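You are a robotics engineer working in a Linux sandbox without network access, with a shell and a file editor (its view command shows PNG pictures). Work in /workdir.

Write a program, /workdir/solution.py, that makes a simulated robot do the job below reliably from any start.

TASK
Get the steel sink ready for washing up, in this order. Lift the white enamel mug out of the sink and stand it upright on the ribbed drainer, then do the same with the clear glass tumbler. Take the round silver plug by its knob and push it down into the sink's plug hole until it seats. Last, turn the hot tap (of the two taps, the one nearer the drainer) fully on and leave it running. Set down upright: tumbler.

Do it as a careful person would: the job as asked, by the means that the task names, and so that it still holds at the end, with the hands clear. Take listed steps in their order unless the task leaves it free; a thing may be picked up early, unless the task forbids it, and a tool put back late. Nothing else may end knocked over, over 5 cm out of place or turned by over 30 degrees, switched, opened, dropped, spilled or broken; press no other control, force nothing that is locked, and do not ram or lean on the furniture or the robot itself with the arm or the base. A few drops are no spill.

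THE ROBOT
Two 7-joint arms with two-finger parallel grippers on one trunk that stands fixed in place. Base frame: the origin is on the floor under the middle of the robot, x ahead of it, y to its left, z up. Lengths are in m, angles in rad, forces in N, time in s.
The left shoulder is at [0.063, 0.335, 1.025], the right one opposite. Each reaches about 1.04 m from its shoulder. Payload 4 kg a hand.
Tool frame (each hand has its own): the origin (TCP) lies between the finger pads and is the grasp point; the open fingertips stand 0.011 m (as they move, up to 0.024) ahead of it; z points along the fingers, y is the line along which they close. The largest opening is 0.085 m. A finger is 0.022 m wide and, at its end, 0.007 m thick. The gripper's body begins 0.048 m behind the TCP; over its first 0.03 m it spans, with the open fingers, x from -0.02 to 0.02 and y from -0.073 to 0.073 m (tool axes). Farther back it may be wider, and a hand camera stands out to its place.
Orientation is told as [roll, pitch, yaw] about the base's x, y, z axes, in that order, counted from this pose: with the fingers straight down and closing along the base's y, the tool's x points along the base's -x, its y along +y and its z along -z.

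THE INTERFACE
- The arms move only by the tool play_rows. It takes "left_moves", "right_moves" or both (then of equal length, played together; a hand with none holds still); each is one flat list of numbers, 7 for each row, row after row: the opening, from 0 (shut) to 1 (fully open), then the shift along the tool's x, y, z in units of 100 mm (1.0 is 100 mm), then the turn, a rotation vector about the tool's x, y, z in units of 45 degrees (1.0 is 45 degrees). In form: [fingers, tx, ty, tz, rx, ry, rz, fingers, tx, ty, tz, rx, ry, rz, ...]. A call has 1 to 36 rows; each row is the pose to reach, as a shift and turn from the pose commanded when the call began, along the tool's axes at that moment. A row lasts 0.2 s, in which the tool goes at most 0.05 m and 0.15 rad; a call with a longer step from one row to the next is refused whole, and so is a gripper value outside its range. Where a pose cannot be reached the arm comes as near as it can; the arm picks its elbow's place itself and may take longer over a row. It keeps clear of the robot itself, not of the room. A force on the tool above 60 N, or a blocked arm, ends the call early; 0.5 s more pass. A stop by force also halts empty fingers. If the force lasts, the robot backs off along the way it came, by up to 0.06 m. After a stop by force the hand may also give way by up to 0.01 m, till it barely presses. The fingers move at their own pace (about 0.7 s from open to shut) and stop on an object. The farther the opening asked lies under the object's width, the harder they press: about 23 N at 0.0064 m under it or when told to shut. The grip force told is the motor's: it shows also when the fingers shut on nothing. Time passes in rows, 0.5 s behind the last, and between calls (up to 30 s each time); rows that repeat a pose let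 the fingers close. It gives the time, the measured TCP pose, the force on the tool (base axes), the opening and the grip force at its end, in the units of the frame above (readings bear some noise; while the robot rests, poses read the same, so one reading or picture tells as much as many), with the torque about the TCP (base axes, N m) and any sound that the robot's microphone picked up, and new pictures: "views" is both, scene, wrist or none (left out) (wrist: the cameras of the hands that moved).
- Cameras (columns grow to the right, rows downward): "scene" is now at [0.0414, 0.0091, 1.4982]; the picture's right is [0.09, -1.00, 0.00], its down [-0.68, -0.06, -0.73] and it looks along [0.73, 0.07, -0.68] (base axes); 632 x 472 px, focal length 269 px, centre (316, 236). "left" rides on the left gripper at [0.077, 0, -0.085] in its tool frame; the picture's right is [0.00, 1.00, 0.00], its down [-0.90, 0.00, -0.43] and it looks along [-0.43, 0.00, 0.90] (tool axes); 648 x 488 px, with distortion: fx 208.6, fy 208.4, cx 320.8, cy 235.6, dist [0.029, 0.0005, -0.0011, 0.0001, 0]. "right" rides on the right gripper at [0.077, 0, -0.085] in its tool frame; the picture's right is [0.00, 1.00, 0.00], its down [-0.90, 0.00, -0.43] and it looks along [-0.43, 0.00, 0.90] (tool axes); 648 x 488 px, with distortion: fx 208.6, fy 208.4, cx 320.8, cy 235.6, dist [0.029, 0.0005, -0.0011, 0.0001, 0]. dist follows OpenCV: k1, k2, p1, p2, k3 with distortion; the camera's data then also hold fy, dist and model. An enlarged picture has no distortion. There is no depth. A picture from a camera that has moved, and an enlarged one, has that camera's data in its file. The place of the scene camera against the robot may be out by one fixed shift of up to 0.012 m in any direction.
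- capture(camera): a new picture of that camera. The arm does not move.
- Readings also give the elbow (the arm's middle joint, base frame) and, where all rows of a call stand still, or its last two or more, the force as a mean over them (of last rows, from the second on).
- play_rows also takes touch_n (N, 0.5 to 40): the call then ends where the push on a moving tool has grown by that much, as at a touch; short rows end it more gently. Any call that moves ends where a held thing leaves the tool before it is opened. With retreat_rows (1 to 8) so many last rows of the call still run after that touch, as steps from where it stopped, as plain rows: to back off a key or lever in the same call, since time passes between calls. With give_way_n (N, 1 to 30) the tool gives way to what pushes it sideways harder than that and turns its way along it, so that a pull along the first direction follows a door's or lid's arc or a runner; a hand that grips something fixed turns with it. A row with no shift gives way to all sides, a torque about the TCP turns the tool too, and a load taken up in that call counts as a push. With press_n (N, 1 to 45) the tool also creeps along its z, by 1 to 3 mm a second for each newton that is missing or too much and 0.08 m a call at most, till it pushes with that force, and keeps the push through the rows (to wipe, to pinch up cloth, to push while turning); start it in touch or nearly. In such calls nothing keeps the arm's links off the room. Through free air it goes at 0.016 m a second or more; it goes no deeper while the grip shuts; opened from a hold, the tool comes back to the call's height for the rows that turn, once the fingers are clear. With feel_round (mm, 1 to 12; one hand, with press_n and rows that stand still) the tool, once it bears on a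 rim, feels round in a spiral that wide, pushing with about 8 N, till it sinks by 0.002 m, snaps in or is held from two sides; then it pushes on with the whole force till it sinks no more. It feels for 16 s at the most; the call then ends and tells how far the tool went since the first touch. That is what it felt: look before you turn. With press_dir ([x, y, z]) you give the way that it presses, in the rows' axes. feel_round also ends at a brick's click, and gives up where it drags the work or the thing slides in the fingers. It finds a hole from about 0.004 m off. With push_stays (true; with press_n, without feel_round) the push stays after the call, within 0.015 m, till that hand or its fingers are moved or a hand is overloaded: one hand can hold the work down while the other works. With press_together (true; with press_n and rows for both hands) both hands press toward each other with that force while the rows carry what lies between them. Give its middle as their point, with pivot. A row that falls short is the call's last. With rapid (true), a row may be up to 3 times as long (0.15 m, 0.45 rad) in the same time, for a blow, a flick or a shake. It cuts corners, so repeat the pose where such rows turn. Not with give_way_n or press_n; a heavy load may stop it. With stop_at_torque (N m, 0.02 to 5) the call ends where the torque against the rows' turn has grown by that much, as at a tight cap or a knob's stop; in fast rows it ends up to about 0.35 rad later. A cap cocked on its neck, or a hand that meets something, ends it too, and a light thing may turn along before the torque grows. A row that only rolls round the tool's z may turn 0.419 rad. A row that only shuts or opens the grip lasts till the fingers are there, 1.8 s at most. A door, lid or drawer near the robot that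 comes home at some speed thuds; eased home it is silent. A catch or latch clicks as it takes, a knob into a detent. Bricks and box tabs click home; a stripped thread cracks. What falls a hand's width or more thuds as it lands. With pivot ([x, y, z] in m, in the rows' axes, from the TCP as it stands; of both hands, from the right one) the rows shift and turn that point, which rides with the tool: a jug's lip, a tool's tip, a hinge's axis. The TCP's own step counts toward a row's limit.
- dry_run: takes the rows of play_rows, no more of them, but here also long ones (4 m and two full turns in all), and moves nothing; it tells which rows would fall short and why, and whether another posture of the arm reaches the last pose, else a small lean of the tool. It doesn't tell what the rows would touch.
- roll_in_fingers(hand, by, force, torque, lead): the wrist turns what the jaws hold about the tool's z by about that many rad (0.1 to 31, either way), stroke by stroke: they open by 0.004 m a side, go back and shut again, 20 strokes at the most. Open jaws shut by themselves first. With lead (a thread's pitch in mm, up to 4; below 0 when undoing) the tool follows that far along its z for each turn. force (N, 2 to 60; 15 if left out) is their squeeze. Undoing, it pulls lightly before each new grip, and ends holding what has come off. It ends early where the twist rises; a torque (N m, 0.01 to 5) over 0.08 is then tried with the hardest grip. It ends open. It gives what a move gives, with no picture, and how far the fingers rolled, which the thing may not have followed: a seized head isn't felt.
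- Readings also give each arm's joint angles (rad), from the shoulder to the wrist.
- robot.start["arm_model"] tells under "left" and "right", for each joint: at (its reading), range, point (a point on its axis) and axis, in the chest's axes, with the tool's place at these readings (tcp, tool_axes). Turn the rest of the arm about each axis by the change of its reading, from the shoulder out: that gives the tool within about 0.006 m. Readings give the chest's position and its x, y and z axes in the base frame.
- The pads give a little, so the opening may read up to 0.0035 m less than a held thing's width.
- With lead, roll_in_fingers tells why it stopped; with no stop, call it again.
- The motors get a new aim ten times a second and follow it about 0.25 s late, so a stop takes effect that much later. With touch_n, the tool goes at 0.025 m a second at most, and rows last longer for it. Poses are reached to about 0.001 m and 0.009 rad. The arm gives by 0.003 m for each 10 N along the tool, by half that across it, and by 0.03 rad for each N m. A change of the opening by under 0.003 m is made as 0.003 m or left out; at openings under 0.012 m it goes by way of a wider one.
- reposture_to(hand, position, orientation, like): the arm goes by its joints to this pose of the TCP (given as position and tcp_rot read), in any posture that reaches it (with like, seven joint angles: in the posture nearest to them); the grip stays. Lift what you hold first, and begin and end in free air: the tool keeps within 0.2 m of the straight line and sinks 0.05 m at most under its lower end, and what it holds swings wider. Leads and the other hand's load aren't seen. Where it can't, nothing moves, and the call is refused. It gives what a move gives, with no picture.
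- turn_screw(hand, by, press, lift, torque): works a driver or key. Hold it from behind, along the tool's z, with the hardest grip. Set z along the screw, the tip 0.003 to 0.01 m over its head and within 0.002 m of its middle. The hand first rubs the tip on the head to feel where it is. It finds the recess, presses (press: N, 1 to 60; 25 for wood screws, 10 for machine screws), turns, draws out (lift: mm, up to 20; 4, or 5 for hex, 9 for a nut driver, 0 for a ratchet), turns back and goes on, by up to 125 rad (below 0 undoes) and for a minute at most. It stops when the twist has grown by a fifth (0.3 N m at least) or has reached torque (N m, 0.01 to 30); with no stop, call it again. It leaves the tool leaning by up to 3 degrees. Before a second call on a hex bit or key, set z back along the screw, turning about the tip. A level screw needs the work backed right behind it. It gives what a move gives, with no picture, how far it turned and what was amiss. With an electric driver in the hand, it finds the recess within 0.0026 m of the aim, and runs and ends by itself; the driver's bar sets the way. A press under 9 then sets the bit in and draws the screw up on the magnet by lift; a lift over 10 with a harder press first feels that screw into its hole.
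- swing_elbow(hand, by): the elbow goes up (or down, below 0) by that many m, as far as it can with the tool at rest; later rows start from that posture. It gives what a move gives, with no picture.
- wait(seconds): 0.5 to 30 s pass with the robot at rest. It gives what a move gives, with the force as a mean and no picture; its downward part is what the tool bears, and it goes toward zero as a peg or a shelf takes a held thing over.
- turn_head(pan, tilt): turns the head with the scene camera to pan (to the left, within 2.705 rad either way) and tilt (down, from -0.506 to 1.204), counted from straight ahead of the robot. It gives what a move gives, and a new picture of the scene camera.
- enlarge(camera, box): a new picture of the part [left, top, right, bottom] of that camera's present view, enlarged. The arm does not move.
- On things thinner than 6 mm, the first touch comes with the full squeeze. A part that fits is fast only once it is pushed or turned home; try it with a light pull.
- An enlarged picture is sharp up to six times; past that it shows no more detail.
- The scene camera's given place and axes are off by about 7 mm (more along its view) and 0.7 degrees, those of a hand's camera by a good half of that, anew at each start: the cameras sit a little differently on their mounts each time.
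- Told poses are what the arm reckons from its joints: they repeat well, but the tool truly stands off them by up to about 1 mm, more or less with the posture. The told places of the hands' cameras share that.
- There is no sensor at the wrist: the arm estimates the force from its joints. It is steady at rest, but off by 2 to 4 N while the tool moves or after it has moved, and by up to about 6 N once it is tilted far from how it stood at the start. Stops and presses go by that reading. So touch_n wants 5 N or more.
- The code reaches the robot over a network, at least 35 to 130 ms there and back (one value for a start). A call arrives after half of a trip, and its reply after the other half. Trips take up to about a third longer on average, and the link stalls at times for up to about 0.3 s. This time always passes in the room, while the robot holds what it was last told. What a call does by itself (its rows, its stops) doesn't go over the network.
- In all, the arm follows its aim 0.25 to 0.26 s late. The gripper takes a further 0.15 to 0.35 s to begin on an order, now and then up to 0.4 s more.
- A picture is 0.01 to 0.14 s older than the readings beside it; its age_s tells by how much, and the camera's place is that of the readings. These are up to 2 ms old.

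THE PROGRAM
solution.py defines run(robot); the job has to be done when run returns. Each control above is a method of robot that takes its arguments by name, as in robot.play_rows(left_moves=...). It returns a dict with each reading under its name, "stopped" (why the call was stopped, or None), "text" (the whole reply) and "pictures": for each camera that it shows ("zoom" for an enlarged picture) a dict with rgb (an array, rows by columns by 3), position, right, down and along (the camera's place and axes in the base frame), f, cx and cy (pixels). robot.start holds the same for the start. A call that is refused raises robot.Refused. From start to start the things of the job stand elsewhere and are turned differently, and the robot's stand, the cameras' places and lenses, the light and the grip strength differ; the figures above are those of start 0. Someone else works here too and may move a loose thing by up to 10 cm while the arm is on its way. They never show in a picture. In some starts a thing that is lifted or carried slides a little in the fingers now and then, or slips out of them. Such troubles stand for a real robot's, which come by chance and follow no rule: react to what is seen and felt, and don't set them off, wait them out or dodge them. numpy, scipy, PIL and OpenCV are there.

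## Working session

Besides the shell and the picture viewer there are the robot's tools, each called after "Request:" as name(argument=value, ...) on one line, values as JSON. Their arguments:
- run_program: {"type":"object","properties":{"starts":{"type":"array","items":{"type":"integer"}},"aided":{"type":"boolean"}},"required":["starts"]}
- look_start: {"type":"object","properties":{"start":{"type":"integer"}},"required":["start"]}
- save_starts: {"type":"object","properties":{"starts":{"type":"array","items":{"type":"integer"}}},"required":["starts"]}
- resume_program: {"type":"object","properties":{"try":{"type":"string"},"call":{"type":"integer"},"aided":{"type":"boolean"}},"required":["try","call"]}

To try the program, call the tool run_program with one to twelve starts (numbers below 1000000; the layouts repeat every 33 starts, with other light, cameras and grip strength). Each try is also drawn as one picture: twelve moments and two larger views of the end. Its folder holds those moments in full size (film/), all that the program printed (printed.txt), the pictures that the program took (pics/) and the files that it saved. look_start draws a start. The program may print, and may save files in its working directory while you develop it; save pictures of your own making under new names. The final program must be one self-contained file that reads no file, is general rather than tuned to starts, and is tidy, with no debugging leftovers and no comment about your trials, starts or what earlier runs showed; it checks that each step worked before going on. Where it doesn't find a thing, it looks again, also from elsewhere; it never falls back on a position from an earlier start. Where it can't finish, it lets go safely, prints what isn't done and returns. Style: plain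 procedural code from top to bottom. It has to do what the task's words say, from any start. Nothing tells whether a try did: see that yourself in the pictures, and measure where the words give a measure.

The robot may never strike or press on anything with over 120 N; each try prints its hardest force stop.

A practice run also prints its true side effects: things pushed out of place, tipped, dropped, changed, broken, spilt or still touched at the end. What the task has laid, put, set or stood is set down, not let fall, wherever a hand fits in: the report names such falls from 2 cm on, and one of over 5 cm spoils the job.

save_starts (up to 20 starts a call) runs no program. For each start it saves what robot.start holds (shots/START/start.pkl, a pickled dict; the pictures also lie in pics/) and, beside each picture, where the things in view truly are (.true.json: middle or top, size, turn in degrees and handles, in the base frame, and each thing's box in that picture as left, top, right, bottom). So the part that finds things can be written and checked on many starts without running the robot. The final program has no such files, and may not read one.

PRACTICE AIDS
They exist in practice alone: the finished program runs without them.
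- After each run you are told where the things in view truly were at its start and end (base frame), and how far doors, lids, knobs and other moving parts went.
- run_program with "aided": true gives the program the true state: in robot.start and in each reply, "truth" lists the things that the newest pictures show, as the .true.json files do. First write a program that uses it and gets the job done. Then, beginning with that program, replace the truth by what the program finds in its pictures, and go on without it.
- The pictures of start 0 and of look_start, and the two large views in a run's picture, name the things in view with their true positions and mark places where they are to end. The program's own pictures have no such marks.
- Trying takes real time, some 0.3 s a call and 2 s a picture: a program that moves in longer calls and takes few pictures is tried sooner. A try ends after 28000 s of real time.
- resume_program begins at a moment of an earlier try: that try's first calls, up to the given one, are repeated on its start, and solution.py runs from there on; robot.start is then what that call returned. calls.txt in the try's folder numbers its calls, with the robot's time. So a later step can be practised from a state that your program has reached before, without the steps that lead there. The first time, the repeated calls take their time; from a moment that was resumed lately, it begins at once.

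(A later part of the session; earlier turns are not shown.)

```bash
cd /workdir && cat src/3_plan.py src/4_move.py
```

```text
# ---------------------------------------------------------------- reach and room

def shoulder(hand):
    return np.array([0.063, 0.335 * SIDE[hand], 1.025])


def arm_bearing(hand, points):
    offset = np.asarray(points)[..., :3] - shoulder(hand)
    return np.arctan2(offset[..., 1], offset[..., 0])


def make_poses(hand, points, yaws, leans, in_tool):
    """Poses that bring the tool-frame point in_tool to the given points, with the wrist least twisted."""
    poses = np.zeros((len(yaws), 6))
    poses[:, 3], poses[:, 4] = yaws, leans
    poses[:, :3] = points - tool_axes(poses) @ in_tool
    ahead = arm_bearing(hand, poses)
    poses[:, 3] = ahead + wrap(yaws - ahead)
    return poses


def posture(hand, poses):
    """Wrists, elbows (taken to be up), how far the arm is stretched, and which of the poses it can reach."""
    pointing = tool_axes(poses)[:, :, 2]
    wrist = poses[:, :3] - WRIST_TO_TCP * pointing
    stretch = np.linalg.norm(wrist - shoulder(hand), axis=1)
    out = (wrist - shoulder(hand)) / stretch[:, None]
    up = [0, 0, 1] - out * out[:, 2:]
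    up /= np.linalg.norm(up, axis=1, keepdims=True)
    along = np.minimum((stretch ** 2 + UPPER_ARM ** 2 - FOREARM ** 2) / (2 * stretch), UPPER_ARM)[:, None]
    elbow = shoulder(hand) + along * out + np.sqrt(UPPER_ARM ** 2 - along ** 2) * up
    bend = np.arccos(np.clip(np.sum((wrist - elbow) * pointing, axis=1) / FOREARM, -1, 1))
    twist = np.abs(poses[:, 3] - arm_bearing(hand, wrist))
    return wrist, elbow, stretch, (stretch > 0.3) & (stretch < LONGEST_STRETCH) & (bend < 1.97) & (twist < 2.5)


def hand_balls(opening):
    """Balls (x, y, z, radius) in the tool's frame that cover fingers, gripper, cameras and wrist."""
    balls = [(0, 0, -0.075, 0.028), (0.083, 0, -0.098, 0.028)]
    balls += [(0, 0, z, 0.047) for z in np.arange(-0.115, -0.34, -0.035)]
    balls += [(0.058, y, -0.15, 0.024) for y in (-0.033, 0, 0.033)]
    for side in (-1, 1):
        balls += [(0, side * (opening / 2 + 0.003), 0.010, 0.012), (0, side * (opening / 2 + 0.006), -0.012, 0.013),
                  (0, side * (opening / 2 + 0.014), -0.035, 0.018), (0, side * (0.03 + 0.3 * opening), -0.062, 0.02)]
    return np.array(balls)


def room_around(job, points, skip):
    """Distance from base-frame points to the sink, the wall, the taps and the loose things but skip."""
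    local = to_sink(job.sink, points)
    x, y, z = np.moveaxis(local, -1, 0)
    inside = depth_inside(BOWL, local)
    top = np.where(depth_inside(DRAINER, local) > 0.01, DRAINER_Z, WORKTOP_Z)
    gaps = [np.where(z > top, np.hypot(np.maximum(inside, 0), z - top), np.minimum(inside, z - BOWL_Z)),
            WORKTOP[1] + 0.01 - x,
            np.hypot(np.hypot(x - TAP_X, np.abs(y) - TAP_Y), np.maximum(z - SPOKE_Z + 0.01, 0)) - 0.04,
            np.hypot(np.hypot(x - np.clip(x, 0.115, TAP_X), np.abs(y) - TAP_Y), z - np.clip(z, 1.0, 1.03)) - 0.02]
    for name, thing in job.things.items():
        if name != skip:
            posts = [(thing.foot, RADIUS[name])]
            if name == "mug":
                posts.append((thing.foot, 0.076) if thing.handle is None
                             else (thing.foot + 0.058 * bearing(thing.handle), 0.018))
            for foot, radius in posts:
                beside, over = level_distance(points, foot) - radius, z - foot[2] - HEIGHT[name]
                gaps.append(np.where(over > 0, np.hypot(np.maximum(beside, 0), over), beside))
    return np.min(gaps, axis=0)


def clearance(job, hand, poses, balls, skip=None):
    """The least room around the balls and the forearm at each pose; -1 where it is out of reach."""
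    wrist, elbow, _, reached = posture(hand, poses)
    result = np.full(len(poses), -1.0)
    if reached.any():
        poses, wrist, elbow = poses[reached], wrist[reached], elbow[reached]
        middles = poses[:, None, :3] + np.einsum("nij,mj->nmi", tool_axes(poses), balls[:, :3])
        points = np.concatenate([middles, np.linspace(wrist, elbow, 8, axis=1)], axis=1)
        result[reached] = (room_around(job, points, skip) - np.append(balls[:, 3], [0.047] * 8)).min(axis=1)
    return result


def strain(job, hand, poses, balls, skip=None, least=0.006):
    """A cost for each pose that grows with tight room, a stretched arm and a twisted wrist."""
    room = clearance(job, hand, poses, balls, skip)
    stretch = posture(hand, poses)[2]
    cost = (25 * np.maximum(0.035 - room, 0) + 8 * np.maximum(stretch - 0.695, 0)
            + 0.06 * np.abs(poses[:, 3] - arm_bearing(hand, poses)))
    return np.where(room > least, cost, np.inf)


def find_route(job, start, goal, balls, skip):
    """Poses to go through from start to goal that keep hand and load clear, or None."""
    hubs = from_sink(job.sink, grid((-0.16, -0.04), (-0.12, 0.0, 0.14, 0.34), (0.85, 1.03, 1.1, 1.16)))
    nodes = [start, goal]
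    for end in (start, goal):
        nodes += [raised(end, z - end[2]) for z in (0.83, 0.9, 1.03, 1.1, 1.16) if z > end[2]]
        nodes += [np.append(hub, end[3:]) for hub in hubs]
    nodes = np.array(nodes)
    room = clearance(job, job.hand, nodes, balls, skip)

    def length(a, b):
        return np.linalg.norm((nodes[a] - nodes[b]) * [1, 1, 1, 0.15, 0.25, 0.25])

    for margin in (0.03, 0.012):
        queue, done = [(0.0, 0.0, [0])], set()
        while queue:
            _, gone, path = heapq.heappop(queue)
            here = path[-1]
            if here in done:
                continue
            if len(path) > 1:
                leg = np.linspace(nodes[path[-2]], nodes[here], int(length(path[-2], here) / 0.01) + 2)
                needed = max(min(margin, room[path[-2]], room[here]) - 0.004, -0.5)
                if clearance(job, job.hand, leg[1:], balls, skip).min() < needed:
                    continue
            if here == 1:
                return list(nodes[path[1:]])
            done.add(here)
            for node in range(1, len(nodes)):
                if node not in done and (node == 1 or room[node] > margin):
                    cost = gone + length(here, node) + 0.03
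                    heapq.heappush(queue, (cost + length(node, 1), cost, path + [node]))
    return None


def foot_in_tool(name, side, lean):
    """Where a thing's foot is in the tool's frame: the plug is pinched by its knob, a vessel by its wall."""
    up = np.array([np.sin(lean), 0, -np.cos(lean)])
    if name == "plug":
        return np.array([-0.004 * lean, 0, 0.013 + 0.003 * lean]) - 0.022 * up
    under_rim = np.interp(lean, (0, STEEPEST_LIFT, STEEPEST_PINCH), (0.04, 0.026, 0))
    return np.array([0, side * (RADIUS[name] - 0.003), 0]) - (HEIGHT[name] - under_rim) * up


def end_strain(job, hand, poses, name, opening=PINCH_OPENING):
    """The strain of coming straight down on a thing, or with it, at each pose."""
    balls = hand_balls(opening)
    return np.maximum(strain(job, hand, poses, balls[balls[:, 2] < -0.02], name),
                      strain(job, hand, raised(poses, HOVER), balls, name))


def plan_carry(job, name, foot, spots, spot_costs, steepest):
    """The easiest way to take a thing that stands at foot and stand it on one of the spots, or None."""
    yaws = np.radians(np.arange(0, 360, 10.0))
    spot_of, turn_of = grid(range(len(spots)), range(0, len(yaws), 2)).astype(int).T
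    handle = job.things[name].handle if foot is job.things[name].foot else None
    sides = (0,) if name == "plug" else (-1, 1)
    best = None
    for lean, hand, side in itertools.product(np.arange(0, steepest + 0.01, 0.075), SIDE, sides):
        held = foot_in_tool(name, side, lean)
        takes = make_poses(hand, foot, yaws, lean, held)
        take_costs = end_strain(job, hand, takes, name) + 1.2 * lean + 0.05 * (hand != job.hand)
        if handle is not None:
            apart = np.abs(wrap(yaws + side * np.pi / 2 - handle))
            take_costs += np.where(apart < 0.8, np.inf, 0.4 * np.maximum(1.3 - apart, 0))
        if take_costs.min() >= (best.cost if best else np.inf):
            continue
        puts = make_poses(hand, spots[spot_of], yaws[turn_of], lean, held)
        put_costs = end_strain(job, hand, puts, name) + spot_costs[spot_of]
        take = takes[np.argmin(take_costs)]
        put_costs += 0.03 * np.abs(puts[:, 3] - take[3])
        cost = take_costs.min() + put_costs.min()
        if cost < (best.cost if best else np.inf):
            choice = np.argmin(put_costs)
            best = SimpleNamespace(cost=cost, hand=hand, held=held, take=take, put=puts[choice],
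                                   spot=spots[spot_of[choice]])
    return best


def plan_turn_over(job, spot, rise, spots):
    """The easiest way to take an upturned plug across its disc and lean the hand till the knob is uppermost,
    or else to lay it on another spot, crosswise to the sink, from where that is easier. None if there is none."""
    held, choices = np.array([0, 0, 0.006]), []
    leans = np.arange(-0.6, 1.31, 0.1)
    facing, take_leans = grid((0, np.pi), leans[leans < 0.65]).T
    spot_of, yaws, put_leans = grid(range(len(spots)), np.radians(np.arange(0, 360, 20)), leans).T
    swing = put_leans - take_leans[:, None]
    tilt_left = np.pi - UPTURNED_SLOPE * np.cos(facing)[:, None] - swing
    outcome = np.select([tilt_left < 1.0, swing == 0], [2 * tilt_left, 5 + np.abs(np.cos(yaws - job.sink[2]))], np.inf)
    for hand in SIDE:
        takes = make_poses(hand, spot + [0, 0, UPTURNED_HEIGHT], rise + facing, take_leans, held)
        puts = make_poses(hand, spots[spot_of.astype(int)] + [0, 0, 0.026], yaws, put_leans, held)
        costs = (outcome + end_strain(job, hand, takes, "plug", FULL_OPENING)[:, None]
                 + end_strain(job, hand, puts, "plug", FULL_OPENING) + 2 * np.abs(puts[:, 2] - spot[2]))
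        take, put = np.unravel_index(np.argmin(costs), costs.shape)
        choices.append(SimpleNamespace(cost=costs.min(), hand=hand, held=held, take=takes[take], put=puts[put]))
    best = min(choices, key=lambda choice: choice.cost)
    return best if best.cost < np.inf else None


def plan_view(job, target, eye, half):
    """The hand and pose whose camera comes nearest to eye and sees half around target past the fingers."""
    options = grid(np.linspace(-0.16, 0.12, 8), np.linspace(-0.12, 0.12, 7),
                   np.radians(np.arange(-90, 91, 30)), np.arange(0, 0.8, 0.15))
    eyes = eye + np.pad(options[:, :2], ((0, 0), (0, 1))) @ turn_z(job.sink[2]).T
    choices = []
    for hand in SIDE:
        poses = make_poses(hand, eyes, options[:, 2] + job.sink[2], options[:, 3], job.mounts[hand]["position"])
        sight = np.einsum("nji,nj->ni", tool_axes(poses), target - eyes)
        hidden = np.hypot(np.maximum(np.arctan2(half - sight[:, 0], sight[:, 2]) - 0.58, 0),
                          np.maximum(np.arctan2(half + sight[:, 0], sight[:, 2]) - 0.40, 0))
        costs = (strain(job, hand, poses, hand_balls(FULL_OPENING), least=0.025) + 4 * level_distance(eyes, eye)
                 + 3 * hidden + half * np.abs(options[:, 2]) + 0.1 * options[:, 3] + 0.35 * (hand != job.hand))
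        choices.append((costs.min(), hand, poses[np.argmin(costs)]))
    cost, hand, pose = min(choices, key=lambda choice: choice[0])
    if np.isinf(cost):
        raise RuntimeError("no hand can get a view of the place")
    return hand, pose


# ---------------------------------------------------------------- moving

def reading(job, what):
    return np.array(job.readings[f"{job.hand}_{what}"])


def present_pose(job):
    """The working hand's pose; its yaw is counted on through the twist of the last joint."""
    model = job.robot.start["arm_model"][job.hand]
    sense = -np.sign(np.dot(model["axis"][6], model["tool_axes"][2]))
    position = reading(job, "position")
    axes = Rotation.from_euler("xyz", reading(job, "tcp_rot")).as_matrix() @ np.diag([-1.0, 1.0, -1.0])
    return pose_of(position, axes, arm_bearing(job.hand, position) + sense * reading(job, "joint angles")[6])


def play(job, poses, **options):
    """Play one row for each pose with the working hand. Returns why the call was stopped, or None."""
    start = present_pose(job)
    axes = tool_axes(start)
    poses = np.array(poses)
    shifts = (poses[:, :3] - start[:3]) @ axes / 0.1
    turns = Rotation.from_matrix(axes.T @ tool_axes(poses)).as_rotvec() / (np.pi / 4)
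    fingers = np.full((len(poses), 1), job.opening[job.hand] / FULL_OPENING)
    options[f"{job.hand}_moves"] = np.hstack([fingers, shifts, turns]).ravel().tolist()
    job.readings = job.robot.play_rows(**options)
    return job.readings["stopped"]


def move(job, goal, step=0.04):
    """Go straight to a pose, starting and stopping softly, at no more than step a row."""
    while True:
        start = present_pose(job)
        rows = max(np.linalg.norm(goal[:3] - start[:3]) / step, np.abs(goal[3:] - start[3:]).sum() / (3.4 * step))
        part = min(1.0, 33 / max(rows, 1e-6))
        count = int(np.ceil(rows * part)) + 2
        speeds = np.minimum(np.minimum(np.arange(count), np.arange(count)[::-1]) + 1, 3)
        stopped = play(job, start + np.outer(part * np.cumsum(speeds) / speeds.sum(), goal - start))
        if stopped:
            raise RuntimeError(stopped)
        if part == 1.0:
            break
    if np.linalg.norm(reading(job, "position") - goal[:3]) > 0.015:
        raise RuntimeError("the hand fell short of its pose")


def feel_toward(job, goal, force, step=0.004):
    """Go slowly toward a pose until the hand meets that force. Returns whether it did."""
    start = present_pose(job)
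    count = int(np.clip(np.linalg.norm(goal[:3] - start[:3]) / step + 1, 2, 36))
    return play(job, np.linspace(start, goal, count + 1)[1:], touch_n=force) is not None


def set_fingers(job, opening):
    job.opening[job.hand] = opening
    play(job, [present_pose(job)])


def travel(job, goal, skip=None):
    """Go to a pose by a clear route, with whatever the hand holds."""
    balls = hand_balls(max(job.opening[job.hand], float(reading(job, "grip_width"))))
    if job.load:
        balls, skip = np.vstack([balls, job.load.balls]), job.load.name
    route = find_route(job, present_pose(job), goal, balls, skip)
    if route is None:
        raise RuntimeError("there is no clear way for the hand")
    for pose in route:
        move(job, pose, 0.025 if job.load else 0.04)


def rest_pose(hand):
    return np.array([0.15, 0.68 * SIDE[hand], 1.22, 1.3 * SIDE[hand], 0.2, 0])


def ready_pose(hand):
    return np.array([0.42, 0.42 * SIDE[hand], 1.2, 0.25 * SIDE[hand], 0.1, 0])


def clear_the_view(job):
    """Swing both hands out to the sides, turning their cameras outward."""
    for hand in SIDE:
        job.hand = hand
        start, ready = present_pose(job), ready_pose(hand)
        ready[3] += (start[3] - arm_bearing(hand, start)) / 2
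        ready[4] = 0
        move(job, ready)
        move(job, rest_pose(hand))
    job.hand = None


def put_hand_away(job):
    if job.hand:
        travel(job, ready_pose(job.hand))
        move(job, rest_pose(job.hand))
        job.hand = None


def use_hand(job, hand):
    """Make that hand the working one; the other rests out of the way."""
    if hand != job.hand:
        put_hand_away(job)
        job.hand = hand
        move(job, ready_pose(hand))
    if hand not in job.camera_shifts:
        true_up_camera(job)
```

```bash
cd /workdir && cat src/5_look.py
```

```text
# ---------------------------------------------------------------- looking

def camera_mount(start, hand):
    """A hand camera's data with its place and axes told in the tool's frame."""
    picture = start["pictures"][hand]
    axes = Rotation.from_euler("xyz", start[f"{hand}_tcp_rot"]).as_matrix() @ np.diag([-1.0, 1.0, -1.0])
    mount = {**picture, **{key: picture[key] @ axes for key in ("right", "down", "along")}}
    mount["position"] = (picture["position"] - start[f"{hand}_position"]) @ axes
    return mount


def enlarge_at(job, camera, view, target, zoom):
    """An enlarged picture about the target, which is given in the same frame as the camera's view."""
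    size = np.array(view["rgb"].shape[1::-1])
    half = size / zoom / 2
    middle = np.clip(project(view, target), half, size - half)
    box = np.round([*(middle - half), *(middle + half)]).astype(int).tolist()
    return job.robot.enlarge(camera=camera, box=box)["pictures"]["zoom"]


def hand_picture(job, target, half):
    """A picture by the working hand's camera that takes in half around the target."""
    pose, mount = present_pose(job), job.mounts[job.hand]
    in_tool = (target - pose[:3]) @ tool_axes(pose)
    depth = (in_tool - mount["position"]) @ mount["along"]
    zoom = np.clip(len(mount["rgb"]) / 2 / mount["f"] * depth / half, 1.1, 6)
    picture = enlarge_at(job, job.hand, mount, in_tool, zoom)
    shift = tool_axes(pose) @ job.camera_shifts.get(job.hand, np.zeros(3))
    return {**picture, "position": picture["position"] + shift}


def true_up_camera(job):
    """Measure how the working hand's camera sits on its mount, with the dark fingers against bright steel."""
    job.opening[job.hand] = FULL_OPENING
    local = grid(np.arange(-0.14, 0.1, 0.03), (-0.05, 0.0, 0.05, 0.44, 0.47, 0.5), [1.06])
    places = from_sink(job.sink, local)
    poses = make_poses(job.hand, places, arm_bearing(job.hand, places), 0.8, np.zeros(3))
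    costs = (strain(job, job.hand, poses, hand_balls(FULL_OPENING)) + (depth_inside(DRAINER, local) < 0)
             + np.abs(posture(job.hand, poses)[2] - 0.45))
    pictures = []
    for goal in poses[np.argsort(costs)[:5]]:
        travel(job, goal)
        pose = present_pose(job)
        pictures.append(enlarge_at(job, job.hand, job.mounts[job.hand], np.zeros(3), 2.8))
        if len(pictures) > 1:
            blend = {**pictures[-1], "rgb": np.mean([picture["rgb"] for picture in pictures], axis=0)}
            contrast, shift = camera_shift(blend, pose[:3], tool_axes(pose), float(reading(job, "grip_width")))
            if contrast > 0.35:
                job.camera_shifts[job.hand] = shift
                return
    job.camera_shifts[job.hand] = np.zeros(3)


def look_from(job, eye, target, half):
    """Bring a hand camera as near to eye as it can come, and take a picture of the target."""
    hand, pose = plan_view(job, target, eye, half)
    use_hand(job, hand)
    travel(job, pose)
    if job.opening[hand] != FULL_OPENING:
        set_fingers(job, FULL_OPENING)
    return hand_picture(job, target, half)


def find_sink(job):
    """Find the sink with the head camera, then place it more exactly with a hand camera."""
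    first_pan = job.robot.start["head pan, tilt"][0]
    for pan in (first_pan, first_pan - 0.4, first_pan + 0.4, 0.0, -0.9, 0.9):
        job.readings = job.robot.turn_head(pan=pan, tilt=0.75)
        picture = job.readings["pictures"]["scene"]
        ahead = 0.7 * bearing(pan) + [0, 0, WORKTOP_Z]
        score, sink = match_sink(picture, ahead, 1.1, 0.008, pan + np.radians(np.arange(-80, 81, 2)))
        tap = from_sink(sink, [TAP_X, TAP_Y, CAP_Z])
        if score > 0.5 and find_cap(enlarge_at(job, "scene", picture, tap, 5), tap, 0.15) is not None:
            job.sink = sink
            break
    else:
        raise RuntimeError("the sink is nowhere in sight")
    middle = from_sink(job.sink, [-0.02, 0.27, WORKTOP_Z])
    for eye in ([-0.17, 0.27, 1.33], [-0.22, 0.17, 1.36], [-0.1, 0.35, 1.3]):
        picture = look_from(job, from_sink(job.sink, eye), middle, 0.4)
        score, sink = match_sink(picture, middle, 0.75, 0.003, job.sink[2] + np.radians(np.arange(-4, 4.1, 0.25)))
        if score > 0.35 and level_distance(sink, job.sink) < 0.1:
            job.sink = sink
            return
    raise RuntimeError("the sink is not where the head camera showed it")


def locate(picture, name, near, half):
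    """The best score within half of near, and the foot of the thing that would give it."""
    score, foot = peak(circle_scores(picture, name, near, half, 0.0012), near, 0.0012)
    return score, peak(circle_scores(picture, name, foot, 0.003, 0.0005), foot, 0.0005)[1]


def inspect(job, name, near):
    """Look straight down at a place. If the thing stands upright there, note where and return True."""
    top = near + [0, 0, HEIGHT[name]]
    picture = look_from(job, top + [0, 0, 0.25], top, 0.09)
    score, foot = locate(picture, name, near, 0.03)
    if score < 0.6 or is_look_alike(picture, name, foot):
        return False
    job.things[name] = SimpleNamespace(foot=foot, handle=handle_bearing(picture, foot) if name == "mug" else None)
    return True


def middle_of(job, area):
    return from_sink(job.sink, [np.mean(area[:2]), np.mean(area[2:]), BOWL_Z if area is BOWL else DRAINER_Z])


def overview(job, area, offset):
    """A picture of the whole bowl or drainer, from that far beside its middle."""
    middle = middle_of(job, area)
    eye = middle + turn_z(job.sink[2]) @ [*offset, 0.543 if area is BOWL else 0.345]
    return look_from(job, eye, middle + [0, 0, 0.04], 0.28)


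def survey(job, area, names):
    """Look over the bowl or the drainer, from more places if need be, and note which of the things stand there."""
    middle, cell = middle_of(job, area), 0.0012
    for name in names:
        job.things.pop(name, None)
    maps = {name: [] for name in names}
    for offsets in (OVERVIEWS[:2], OVERVIEWS[2:]):
        for offset in offsets:
            picture = overview(job, area, offset)
            for name in names:
                maps[name].append(circle_scores(picture, name, middle, 0.26, cell))
        for name in names:
            scores = np.sort(maps[name], axis=0)[-2:].mean(axis=0)
            for _ in range(4):
                score, foot = peak(scores, middle, cell)
                if name in job.things or score < 0.5:
                    break
                cv2.circle(scores, cv2.minMaxLoc(scores)[3], int(0.035 / cell), 0, -1)
                if all(np.linalg.norm(foot - other.foot) > 0.05 for other in job.things.values()):
                    inspect(job, name, foot)
        if all(name in job.things for name in names):
            return


def seek(job, name):
    """Look for a thing, first where it was last seen, then all over the sink. Returns whether it is seen standing."""
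    areas = (DRAINER, BOWL) if name == "plug" else (BOWL, DRAINER)
    if name in job.things:
        if inspect(job, name, job.things[name].foot):
            return True
        areas = (DRAINER, BOWL) if on_drainer(job, name, -0.05) else (BOWL, DRAINER)
    for area in areas:
        survey(job, area, [name])
        if name in job.things:
            return True
    return False


def find(job, name):
    if not seek(job, name):
        raise RuntimeError(f"the {name} is not to be seen standing anywhere")


def find_upturned_plug(job):
    """The spot where the plug lies on its knob, and the bearing of its raised edge."""
    for area in (BOWL, DRAINER):
        pictures = [overview(job, area, offset) for offset in OVERVIEWS]
        spot = fit_upturned_plug(pictures, middle_of(job, area), 0.26)[1]
        pictures = [look_from(job, spot + [-0.05, y, 0.22], spot, 0.06) for y in (0.06, -0.06)]
        contrast, spot, rise = fit_upturned_plug(pictures, spot, 0.02)
        if contrast > 0.25:
            return spot, rise
    raise RuntimeError("the plug is not to be seen anywhere")


def on_drainer(job, name, margin):
    foot = job.things[name].foot
    return foot[2] > BOWL_Z + 0.1 and depth_inside(DRAINER, to_sink(job.sink, foot)) > margin
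```

```bash
cd /workdir && cat src/6_task.py
```

```text
# ---------------------------------------------------------------- taking and setting down

def holding(job):
    """Whether the fingers are stopped by something as wide as what they should hold."""
    return job.load.widths[0] < reading(job, "grip_width") < job.load.widths[1]


def pinch(job, name, plan):
    """Come down on a thing in steps, checking at each that it is still there, and shut the fingers on it."""
    thing, pose = job.things[name], plan.take
    use_hand(job, plan.hand)
    job.opening[job.hand] = PINCH_OPENING
    travel(job, raised(pose, HOVER), name)
    for next_height in (thing.foot[2] + HEIGHT[name] + 0.036 - pose[2], None):
        picture = hand_picture(job, thing.foot + [0, 0, HEIGHT[name]], 0.075)
        score, foot = locate(picture, name, thing.foot, 0.02)
        if score < 0.45 or level_distance(foot, thing.foot) > 0.008:
            raise RuntimeError(f"the {name} is no longer where it was")
        pose, thing.foot = shifted(pose, foot - thing.foot), foot
        if next_height:
            move(job, raised(pose, next_height), 0.02)
    if feel_toward(job, pose, 7, 0.005) and reading(job, "position")[2] > pose[2] + 0.005:
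        raise RuntimeError(f"the fingers met something on their way down to the {name}")
    set_fingers(job, 0)
    job.load = SimpleNamespace(name=name, foot=plan.held, balls=load_balls(name, thing, pose),
                               widths=(0.009, 0.026) if name == "plug" else (0.0012, 0.026))
    if not holding(job):
        job.load = None
        raise RuntimeError(f"the fingers missed the {name}")


def load_balls(name, thing, pose):
    """Balls in the tool's frame that cover a thing as it is taken at that pose."""
    middle = thing.foot + [0, 0, HEIGHT[name] / 2]
    balls = [(middle, np.hypot(RADIUS[name], HEIGHT[name] / 2) - 0.005)]
    if thing.handle is not None:
        balls.append((middle + 0.055 * bearing(thing.handle), 0.025))
    return np.array([[*((point - pose[:3]) @ tool_axes(pose)), radius] for point, radius in balls])


def lift(job):
    """Lift the load a little, and make sure that it is still held, a vessel still deep in the fingers."""
    name = job.load.name
    move(job, raised(present_pose(job), 0.04), 0.01)
    if not holding(job):
        raise RuntimeError(f"the {name} slipped out of the fingers")
    if name != "plug":
        foot = load_foot(job)
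        picture = hand_picture(job, foot + [0, 0, HEIGHT[name]], 0.07)
        sag = max(np.arange(0, 0.045, 0.004),
                  key=lambda by: circle_scores(picture, name, foot - [0, 0, by], 0.015, 0.001).max())
        if sag > 0.022:
            raise RuntimeError(f"the {name} has slid far down in the fingers")


def load_foot(job):
    pose = present_pose(job)
    return pose[:3] + tool_axes(pose) @ job.load.foot


def lower_onto(job, pose):
    """Lower the load until it bears on what is under it, which it should at about that pose."""
    last = np.inf
    for _ in range(6):
        touched = feel_toward(job, raised(pose, -0.015), 6, 0.003)
        height = reading(job, "position")[2]
        if not holding(job):
            raise RuntimeError(f"the {job.load.name} slipped out of the fingers")
        if not touched or height < pose[2] + 0.006 or height > last - 0.0015:
            return
        last = height


def let_go(job):
    """Open the fingers and draw the hand straight up off what it has set down."""
    pose = present_pose(job)
    set_fingers(job, job.load.widths[1] + 0.012)
    note_load_left(job)
    feel_toward(job, raised(pose, 0.04), 20, 0.005)
    move(job, raised(pose, HOVER), 0.02)


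def note_load_left(job):
    """Note the load as standing under the place where the hand last had it."""
    foot = load_foot(job)
    foot[2] = BOWL_Z if depth_inside(BOWL, to_sink(job.sink, foot)) > 0 else DRAINER_Z
    job.things[job.load.name] = SimpleNamespace(foot=foot, handle=None)
    job.load = None


def set_down(job, pose, push=0):
    """Bring the load down at about that pose, push it down with that force, and let go."""
    travel(job, raised(pose, 0.04 if job.load.name == "plug" else 0.06))
    lower_onto(job, pose)
    if push and not feel_toward(job, raised(present_pose(job), -0.05), push, 0.002):
        raise RuntimeError(f"the {job.load.name} gave no resistance")
    let_go(job)


def carry(job, name, plan, push=0):
    pinch(job, name, plan)
    lift(job)
    set_down(job, plan.put, push)


def slide_nearer(job, name):
    """Draw a thing that only far-leaning fingers can pinch a little way toward the front of the bowl."""
    foot = job.things[name].foot
    plan = plan_carry(job, name, foot, foot[None], np.zeros(1), STEEPEST_PINCH)
    if plan is None:
        raise RuntimeError(f"no hand can take the {name} from where it is")
    ways = 0.08 * bearing(np.radians(np.arange(0, 360, 15.0)))
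    room = np.min([room_around(job, foot + part * ways + [0, 0, 0.07], name) for part in (0.5, 1)], axis=0)
    costs = (end_strain(job, plan.hand, plan.take + np.pad(ways, ((0, 0), (0, 3))), name) - 100 * room
             + 10 * level_distance(to_sink(job.sink, foot + ways), [-0.1, 0.05]))
    if np.isinf(costs.min()):
        raise RuntimeError(f"there is no room to draw the {name} nearer")
    pinch(job, name, plan)
    feel_toward(job, shifted(present_pose(job), ways[np.argmin(costs)] + [0, 0, 0.002]), 12, 0.005)
    let_go(job)


def turn_plug_over(job):
    """Take a plug that has fallen on its knob across its disc, and set it down to settle the right way up."""
    spot, rise = find_upturned_plug(job)
    spots = np.vstack([free_spots(job, "plug", (-0.09, 0.0, 0.09), (-0.1, 0.1), BOWL_Z)[0],
                       free_spots(job, "plug", (-0.15, -0.05, 0.05), (0.42, 0.52, 0.62, 0.72), DRAINER_Z)[0]])
    plan = plan_turn_over(job, spot, rise, spots)
    if plan is None:
        raise RuntimeError("no hand can take the upturned plug from where it lies")
    use_hand(job, plan.hand)
    job.opening[job.hand] = FULL_OPENING
    travel(job, raised(plan.take, 0.07))
    feel_toward(job, plan.take, 7, 0.005)
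    set_fingers(job, 0)
    job.load = SimpleNamespace(name="plug", foot=plan.held, balls=[[*plan.held, 0.034]], widths=(0.055, 0.073))
    lift(job)
    set_down(job, plan.put)


def free_spots(job, name, xs, ys, z):
    """Those spots of a grid on the sink that leave room to the other things, and a cost for being near them."""
    spots = from_sink(job.sink, grid(xs, ys, [z]))
    gaps = np.ones(len(spots))
    for other, thing in job.things.items():
        if other != name:
            gaps = np.minimum(gaps, np.linalg.norm(spots - thing.foot, axis=1))
    return spots[gaps > 0.135], 6 * np.maximum(0.19 - gaps[gaps > 0.135], 0)


def bring(job, name, spots, costs, steepest, push=0):
    """Carry a thing to one of the spots and return True; or, where no one arm does that well,
    only to a place from which the rest is easier, and return False."""
    foot = job.things[name].foot
    direct = plan_carry(job, name, foot, spots, costs, steepest)
    if direct is None or direct.cost > 1.3:
        stops = np.vstack([free_spots(job, name, (-0.13, -0.05), (-0.13, -0.04, 0.06, 0.15), BOWL_Z)[0],
                           free_spots(job, name, (-0.19, -0.1), (0.39, 0.47), DRAINER_Z)[0]])
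        onward = [plan_carry(job, name, stop, spots, costs, steepest) for stop in stops]
        staged = plan_carry(job, name, foot, stops, np.array([plan.cost if plan else np.inf for plan in onward]),
                            STEEPEST_PINCH if name == "plug" else STEEPEST_LIFT)
        if staged and (direct is None or staged.cost < direct.cost):
            carry(job, name, staged)
            return False
    if direct is None:
        slide_nearer(job, name)
        return False
    carry(job, name, direct, push)
    return True


def back_off(job):
    """After a mishap: set down whatever is still held, open the fingers and get the hand clear."""
    if job.load and holding(job):
        pose = present_pose(job)
        spots = np.vstack([free_spots(job, job.load.name, (-0.13, -0.03), (-0.14, 0.0, 0.14), BOWL_Z)[0],
                           free_spots(job, job.load.name, (-0.18, -0.08), (0.4, 0.5, 0.6), DRAINER_Z)[0]])
        puts = np.array([np.append(spot - tool_axes(pose) @ job.load.foot, pose[3:]) for spot in spots])
        set_down(job, puts[np.argmin(end_strain(job, job.hand, puts, job.load.name) + level_distance(puts, pose))])
    elif job.hand:
        if job.load:
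            note_load_left(job)
        set_fingers(job, max(job.opening[job.hand], PINCH_OPENING))
        pose = present_pose(job)
        if clearance(job, job.hand, pose[None], hand_balls(PINCH_OPENING))[0] < 0.02:
            feel_toward(job, raised(pose, 0.06), 20, 0.005)


# ---------------------------------------------------------------- the steps of the job

def stand_on_drainer(job, name):
    """One go at a vessel. Returns whether it is then seen standing on the drainer."""
    find(job, name)
    if not on_drainer(job, name, 0.05):
        spots, costs = free_spots(job, name, np.arange(-0.17, 0.12, 0.04), np.arange(0.41, 0.74, 0.04), DRAINER_Z)
        costs += 2 * np.maximum(0.13 - depth_inside(DRAINER, to_sink(job.sink, spots)), 0)
        if name == "mug":
            # The corner that both arms reach is kept for the tumbler.
            costs += 3 * np.maximum(0.17 - level_distance(to_sink(job.sink, spots), [-0.17, 0.41]), 0)
        bring(job, name, spots, costs, STEEPEST_LIFT)
        find(job, name)
    return on_drainer(job, name, 0.05)


def measure(job, name, near):
    """The middle of the plug or of its hole as seen from close by, where the camera is truest."""
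    score, middle = locate(look_from(job, near + [0, 0, 0.145], near, 0.055), name, near, 0.012)
    if score < 0.6:
        raise RuntimeError(f"the {name} does not show from close by")
    return middle


def find_plug_hole(job):
    near = from_sink(job.sink, [0, 0, BOWL_Z])
    for offset in ([0, 0, 0.25], [-0.06, 0.05, 0.28], [-0.06, -0.05, 0.33]):
        score, hole = locate(look_from(job, near + offset, near, 0.08), "plug hole", near, 0.04)
        if score > 0.7:
            return measure(job, "plug hole", hole)
    raise RuntimeError("the plug hole is not to be seen")


def seat_plug(job):
    """One go at the plug. Returns whether it was pushed down and is then seen in the middle of the hole."""
    if job.hole is None:
        job.hole = find_plug_hole(job)
    if not seek(job, "plug"):
        turn_plug_over(job)
        return False
    if not bring(job, "plug", job.hole[None], np.zeros(1), STEEPEST_PUSH, push=40):
        return False
    find(job, "plug")
    return np.linalg.norm(measure(job, "plug", job.things["plug"].foot) - job.hole) < 0.004


def look_at_tap(job, facing):
    """Look at the hot tap from the front: the middle of its spokes and their bearing."""
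    near = from_sink(job.sink, [TAP_X, TAP_Y, SPOKE_Z])
    for offset in ([-0.09, 0, 0.04], [-0.13, 0, 0.07], [-0.12, 0.03, 0.09]):
        travel(job, np.append(near + turn_z(job.sink[2]) @ offset, facing))
        picture = hand_picture(job, near, 0.06)
        hub = find_cap(picture, near, 0.05)
        if hub is not None:
            hub[2] = SPOKE_Z
            return hub, spoke_bearing(picture, hub)
    raise RuntimeError("the hot tap is not to be seen")


def open_hot_tap(job):
    """One go at the tap: the shut fingertips push its front spoke anticlockwise up to the stop.
    Returns whether the stop was felt and the head is seen to have made its quarter turn."""
    facing = np.array([job.sink[2], 1.15, 0])
    at_tap = np.append(from_sink(job.sink, [TAP_X, TAP_Y, SPOKE_Z]), facing)
    use_hand(job, min(SIDE, key=lambda hand: posture(hand, at_tap[None])[2][0]))
    job.opening[job.hand] = 0
    hub, spokes = look_at_tap(job, facing)
    if job.tap_shut is None:
        job.tap_shut = job.sink[2] + np.pi + wrap(4 * (spokes - job.sink[2])) / 4
    ahead, left = bearing(job.sink[2]), bearing(job.sink[2] + np.pi / 2)

    def turned():
        return (spokes - job.tap_shut + 0.04) % (np.pi / 2) - 0.04

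    def behind_spoke(angle, gap):
        spoke = job.tap_shut + angle
        corner = hub + (0.025 + 0.007 * angle) * bearing(spoke) - gap * bearing(spoke + np.pi / 2)
        return np.append(corner + 0.007 * left - 0.024 * tool_axes(at_tap)[:, 2], facing)

    for force in (15, 25, 40):
        entry = behind_spoke(turned(), 0.011)
        move(job, shifted(entry, -0.04 * ahead), 0.02)
        feel_toward(job, entry, 8)
        play(job, [entry] + [behind_spoke(angle, 0.004) for angle in np.arange(turned(), 1.4, 0.06)])
        at_stop = feel_toward(job, shifted(present_pose(job), 0.03 * ahead), force, 0.002)
        move(job, shifted(present_pose(job), -0.06 * ahead), 0.015)
        hub, spokes = look_at_tap(job, facing)
        if at_stop and turned() > 1.44:
            return True
    return False


def look_round(job):
    """Find the sink and the things on it."""
    if job.sink is None:
        clear_the_view(job)
        find_sink(job)
    survey(job, DRAINER, ["plug"])
    survey(job, BOWL, ["mug", "tumbler"])
    return True


def keep_trying(job, step, *arguments):
    """Repeat a step until it is seen to have worked, backing off after each mishap."""
    troubles = (RuntimeError, job.robot.Refused)
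    for _ in range(10):
        try:
            if job.load is None and step(job, *arguments):
                return True
        except troubles as trouble:
            print(f"Trying again: {trouble}.")
        try:
            back_off(job)
        except troubles as trouble:
            print(f"Could not back off: {trouble}.")
    return False


def run(robot):
    job = SimpleNamespace(robot=robot, readings=robot.start, hand=None, load=None,
                          opening=dict.fromkeys(SIDE, FULL_OPENING),
                          mounts={hand: camera_mount(robot.start, hand) for hand in SIDE}, camera_shifts={},
                          sink=None, hole=None, tap_shut=None, things={})
    steps = [("find the sink", look_round),
             ("stand the mug on the drainer", stand_on_drainer, "mug"),
             ("stand the tumbler on the drainer", stand_on_drainer, "tumbler"),
             ("seat the plug", seat_plug),
             ("turn the hot tap fully on", open_hot_tap)]
    for number, (title, *step) in enumerate(steps):
        if not keep_trying(job, *step):
            print("Not done:", "; ".join(left[0] for left in steps[number:]))
            break
        print("Done:", title)
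    keep_trying(job, lambda job: put_hand_away(job) is None)
```

```bash
cd /workdir && for f in dev/build.sh dev/mk.sh dev/dbg.py dev/exp4.py dev/t12.py dev/cov.py dev/u.py dev/ed.py dev/lg.py; do echo "=== $f"; cat $f; done
```

```text
=== dev/build.sh
cd /workdir; sh dev/mk.sh; cp dev/sol.py solution.py; if [ "$1" = dbg ]; then cat dev/dbg.py >> solution.py; fi; python3 -c "import solution"
=== dev/mk.sh
cd /workdir; cat src/[0-9]_*.py > dev/sol.py
=== dev/dbg.py


# ======== debug
import pickle, traceback
np.set_printoptions(precision=4,suppress=True,linewidth=200)
_L=[]; _T={}; _J=[None]; _print=print
def print(*a):
    with open('log.txt','a') as f: _print(*a,file=f)
    if str(a[0]).startswith(('Try','Not','Could')): _print(*a)
def _fmt(v):
    if isinstance(v,SimpleNamespace): return 'job' if hasattr(v,'robot') else '{'+' '.join(f'{k}={_fmt(x)}' for k,x in vars(v).items() if k!='balls')+'}'
    if isinstance(v,dict): return 'pic#%s'%v.get('n')
    if isinstance(v,np.ndarray): return str(v) if v.size<9 else f'arr{v.shape}'
    if isinstance(v,(float,np.floating)): return '%.4g'%v
    if isinstance(v,(tuple,list)): return '('+', '.join(_fmt(x) for x in v[:4])+')'
    return str(v)
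def _wrap(n,extra=None):
    f=globals()[n]
    def g(*a,**k):
        if a and hasattr(a[0],'robot'): _J[0]=a[0]
        r=f(*a,**k)
        if n=='plan_carry' and a[2] is not a[0].things[a[1]].foot: return r
        print('  %.0f'%_J[0].readings['clock'] if _J[0] else '',n,' '.join(_fmt(x) for x in a if not hasattr(x,'robot')),'->',_fmt(r),extra(a,r) if extra else '')
        return r
    globals()[n]=g
_N={'mug':'enamel mug','plug hole':'catering sink plug hole'}
def _true(name):
    t=_T.get(_N.get(name,name))
    if not t: return None,None
    if 'top' in t: return np.array(t['top']),t
    c=np.array(t['centre'],float); c[2]-=HEIGHT[name]/2
    if name=='mug': c-=0.016*bearing(np.radians(t['yaw']))
    return c,t
def _loc(a,r):
    c,t=_true(a[1]); return '' if c is None else 'ERR %s tilt %s yaw %s'%(np.round(1000*(r[1]-c),1),t.get('tilt'),t.get('yaw'))
def _st(a,r):
    j=a[0]; return 'at %s F %s w %s el %s'%(present_pose(j),reading(j,'ft_force'),reading(j,'grip_width'),reading(j,'elbow')[2])
class _R:
    def __init__(s,r): s.r=r; s.start=r.start; s.Refused=r.Refused; s.n=0
    def __getattr__(s,n):
        def f(**k):
            r=getattr(s.r,n)(**k); s.n+=1
            if r.get('truth') and r.get('pictures'): _T.update({t['name']:t for t in r['truth']})
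            odd=[l for l in r['text'].split('\n') if l and not l.startswith(('left','right','chest','head','clock'))]
            odd=[o for o in odd if 'as much as was asked' not in o]
            if odd and n!='enlarge': print('  ! call',s.n,[o[:300] for o in odd])
            if n=='play_rows' and traceback.extract_stack()[-3].name=='open_hot_tap': h=_J[0].hand; print('  arc',r[h+'_position'],r[h+'_ft_force'])
            if n=='play_rows' and _J[0].load: h=_J[0].hand; print('    carry',s.n,'%.0f'%r['clock'],r[h+'_position'],r[h+'_grip_width'],r[h+'_finger_force'])
            if n=='enlarge':
                p=r['pictures']['zoom']; p['n']=s.n; j=_J[0]
                _L.append({**p,'rgb':cv2.imencode('.png',p['rgb'])[1],'truth':dict(_T),'cam':k['camera'],'pose':present_pose(j) if j and j.hand else None,'shift':j.camera_shifts.get(j.hand) if j else None,'load':dict(vars(j.load)) if j and j.load else None,'sink':j.sink if j else None,'by':[x.name for x in traceback.extract_stack() if x.name not in('g','f')][-4:]})
            return r
        return f
_wrap('locate',_loc); _wrap('clear_the_view')
for _n in ('plan_turn_over','fit_upturned_plug','plan_carry','camera_shift','match_sink','is_look_alike'): _wrap(_n)
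_wrap('inspect',lambda a,r:_fmt(a[0].things.get(a[1])))
_wrap('look_at_tap',lambda a,r:str({k:v for k,v in _T.get('hot tap head',{}).items() if k in('centre','now')}))
for _n in ('feel_toward','set_fingers'): _wrap(_n,_st)
_run=run
def run(robot):
    try: _run(_R(robot))
    finally: pickle.dump(_L,open('log.pkl','wb'))
=== dev/exp4.py

def open_hot_tap(job):
    rng=np.random.default_rng(int(abs(job.hole[0])*1e7)%100000)
    for k in range(3):
        find(job,'plug'); foot=job.things['plug'].foot
        yaws=np.radians(np.arange(0,360,10.)); best=None
        for hand in SIDE:
            held=foot_in_tool('plug',0,0.9); takes=make_poses(hand,foot,yaws,0.9,held); c=end_strain(job,hand,takes,'plug')
            if best is None or c.min()<best.cost: best=SimpleNamespace(cost=c.min(),hand=hand,held=held,take=takes[np.argmin(c)])
        try:
            pinch(job,'plug',best); lift(job)
            for _ in range(500):
                loc=[rng.uniform(-.2,.05),rng.uniform(-.05,.24),rng.uniform(.72,.95)] if k<2 else [rng.uniform(-.17,.05),rng.uniform(.38,.65),.98]
                g=make_poses(job.hand,from_sink(job.sink,loc),rng.uniform(-3,3,1),-.75,np.zeros(3))
                if strain(job,job.hand,g,hand_balls(.085),'plug',.03)[0]<9: break
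            travel(job,g[0]); set_fingers(job,.085); note_load_left(job); job.robot.wait(seconds=2)
        except RuntimeError as e: print('Try: setup',e); back_off(job)
        t0=job.readings['clock']; r=keep_trying(job,seat_plug); print('Try: drop',k,np.round(loc,2),r,round(job.readings['clock']-t0))
        if not r: break
    return True
=== dev/t12.py
import sys,re; sys.path.insert(0,'/workdir/dev')
from lg import *
from sol import *
rows=[]; errs=[]
for f in sorted(sum([glob.glob(f'/workdir/runs/{r}_start*/log.txt') for r in sys.argv[1:]],[])):
    run=f.split('/')[-2]; T=open(f).read()
    sink=np.array(re.findall(r'match_sink.*-> \([\d.]+, \[([^\]]*)\]',T)[-1].split(),float)
    true=np.array([.748,.3555,np.pi/4]) if sink[2]>.4 else np.array([.568,-.535,-np.pi/4]) if sink[2]<-.4 else np.array([.73,-.128+round((sink[1]+.128)/.05)*.05,0])
    errs.append([*to_sink(true,[*sink[:2],0])[:2],sink[2]-true[2]])
    job=SimpleNamespace(sink=true,things={}); hand=None
    for l in T.split('\n'):
        m=re.search(r'plan_carry.*hand=(\w+)',l)
        if m: hand=m[1]
        m=re.search(r'feel_toward .* [67] 0.00. -> \w+ at \[([^\]]*)\].* el ([\d.]+)',l)
        if m and hand:
            pose=np.array([m[1].split()],float); w,e,s,r=posture(hand,pose); w,e,s=w[0],e[0],s[0]
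            out=(w-shoulder(hand))/s; c=shoulder(hand)+out*((e-shoulder(hand))@out); up=e-c
            ang=np.arccos(np.clip((float(m[2])-c[2])/up[2],-1,1))
            rooms=[room_around(job,np.linspace(w,c+Rotation.from_rotvec(out*a).apply(up),15),None).min() for a in (0,-SIDE[hand]*ang,SIDE[hand]*ang)]
            wr=room_around(job,pose[0,:3]-np.linspace(.22,.33,5)[:,None]*tool_axes(pose[0])[:,2],None).min()
            rows.append((min(rooms[1:]),run,hand,pose[0].round(2),round(s,2),round(ang,2),np.round(rooms,3),round(wr,3)))
errs=np.array(errs); print('sink err mean',errs.mean(0),'std',errs.std(0),'max',np.abs(errs).max(0))
A=np.array([[r[4],r[5]] for r in rows])
for lo in np.arange(.35,.75,.05):
    k=(A[:,0]>=lo)&(A[:,0]<lo+.05)
    if k.any(): print(round(lo,2),k.sum(),np.percentile(A[k,1],[0,50,90,100]).round(2))
for r in sorted(rows,key=lambda r:r[0])[:8]: print(*r[1:])
print()
for r in sorted(rows,key=lambda r:r[-1])[:6]: print(*r[1:])
=== dev/cov.py
from sol import *
import sol,sys
name=sys.argv[1]
res=[]
def fake(job,name,plan,push=0): res.append(plan)
sol.carry=fake
rows={}
for S in ([.748,.355,.785],[.568,-.535,-.785],[.73,-.128,0],[.73,-.278,0]):
    S=np.array(S); A=DRAINER if len(sys.argv)>2 else BOWL; m=RADIUS[name]+.006
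    for x in np.linspace(A[1]-m,A[0]+m,8):
        r=''
        for y in np.linspace(A[3]-m,A[2]+m,7):
            job=SimpleNamespace(sink=S,hand='right',things={name:SimpleNamespace(foot=from_sink(S,[x,y,BOWL_Z if A is BOWL else DRAINER_Z]),handle=S[2]+np.arctan2(-y,-x) if name=='mug' else None)})
            if name=='plug': spots,costs,st=from_sink(S,[[0,0,BOWL_Z]]),np.zeros(1),.3
            else: spots,costs=free_spots(job,name,np.arange(-.17,.12,.08),np.arange(.41,.74,.08),DRAINER_Z); st=.6
            stops=np.vstack([free_spots(job, name, (-0.13, -0.05), (-0.13, -0.04, 0.06, 0.15), BOWL_Z)[0],free_spots(job, name, (-0.19, -0.1), (0.39, 0.47), DRAINER_Z)[0]])
            p=plan_carry(job,name,job.things[name].foot,stops,np.zeros(len(stops)),1.05)
            r+=' %s%x'%(p.hand[0],round(p.take[4]/.075)) if p else ' --'
        rows.setdefault(round(x,3),[]).append(r)
for x,r in rows.items(): print('%6.3f'%x,' |'.join(r))
=== dev/u.py
import json,numpy as np,cv2,glob,os
from PIL import Image
def load(f):
    f=f.rsplit('.png',1)[0]
    c=json.load(open(f+'.json'))
    for k in('position','right','down','along','dist'):
        if k in c: c[k]=np.array(c[k],float)
    c['rgb']=np.array(Image.open(f+'.png').convert('RGB')); return c
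def ray(c,u,v):
    if 'dist' in c:
        K=np.array([[c['f'],0,c['cx']],[0,c['fy'],c['cy']],[0,0,1]])
        x,y=cv2.undistortPoints(np.array([[[u,v]]],float),K,c['dist'])[0,0]
    else: x,y=(u-c['cx'])/c['f'],(v-c['cy'])/c.get('fy',c['f'])
    return c['along']+x*c['right']+y*c['down']
def hit(c,u,v,z,ax=2):
    d=ray(c,u,v); return c['position']+d*(z-c['position'][ax])/d[ax]
import pickle
def data():
    return {int(f.split('start')[1].split('/')[0]):pickle.load(open(f,'rb')) for f in sorted(glob.glob('/workdir/runs/012_start*/data.pkl'),key=lambda f:int(f.split('start')[1].split('/')[0]))}
def mont(ims,n,sc,out='/workdir/view/a.png'):
    h=int(max(i.shape[0] for i in ims)*sc); w=int(max(i.shape[1] for i in ims)*sc)
    W=np.zeros((h*((len(ims)+n-1)//n),w*n,3),np.uint8)
    for k,im in enumerate(ims):
        if im.ndim==2: im=np.dstack([im]*3)
        im=cv2.resize(np.clip(im,0,255).astype(np.uint8),(int(im.shape[1]*sc),int(im.shape[0]*sc)),interpolation=cv2.INTER_AREA)
        W[h*(k//n):h*(k//n)+im.shape[0],w*(k%n):w*(k%n)+im.shape[1]]=im
    Image.fromarray(W).save(out)
def taxis(t):
    c=np.array(t['centre'],float); c[2]=t['foot_top_z'][0]
    if t['name']=='enamel mug':
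        a=np.radians(t['yaw']); c[:2]-=0.016*np.array([np.cos(a),np.sin(a)])
    return c
np.set_printoptions(precision=4,suppress=True,linewidth=200)
=== dev/ed.py
def sub(f,a,b):
    f='/workdir/src/'+f if '/' not in f else f
    s=open(f).read(); assert s.count(a)==1,(f,a,s.count(a)); open(f,'w').write(s.replace(a,b))
def fn(f,name,b):
    f='/workdir/src/'+f if '/' not in f else f
    s=open(f).read(); i=s.index('def '+name+'('); j=s.find('\n\n\n',i)
    open(f,'w').write(s[:i]+b.strip('\n')+(s[j:] if j>0 else '\n\n') if b else s[:i]+s[j+3:])
=== dev/lg.py
import sys,pickle,glob,cv2,numpy as np
sys.path.insert(0,'/workdir/dev')
from u import mont
def log(run):
    f=run if run.endswith('pkl') else glob.glob(f'/workdir/runs/{run}/log.pkl')[0]
    L=pickle.load(open(f,'rb'))
    for p in L: p['rgb']=cv2.imdecode(p['rgb'],1)
    return {p['n']:p for p in L}
if __name__=='__main__':
    L=log(sys.argv[1]); mont([L[int(n)]['rgb'] for n in sys.argv[4:]],int(sys.argv[2]),float(sys.argv[3]))
```

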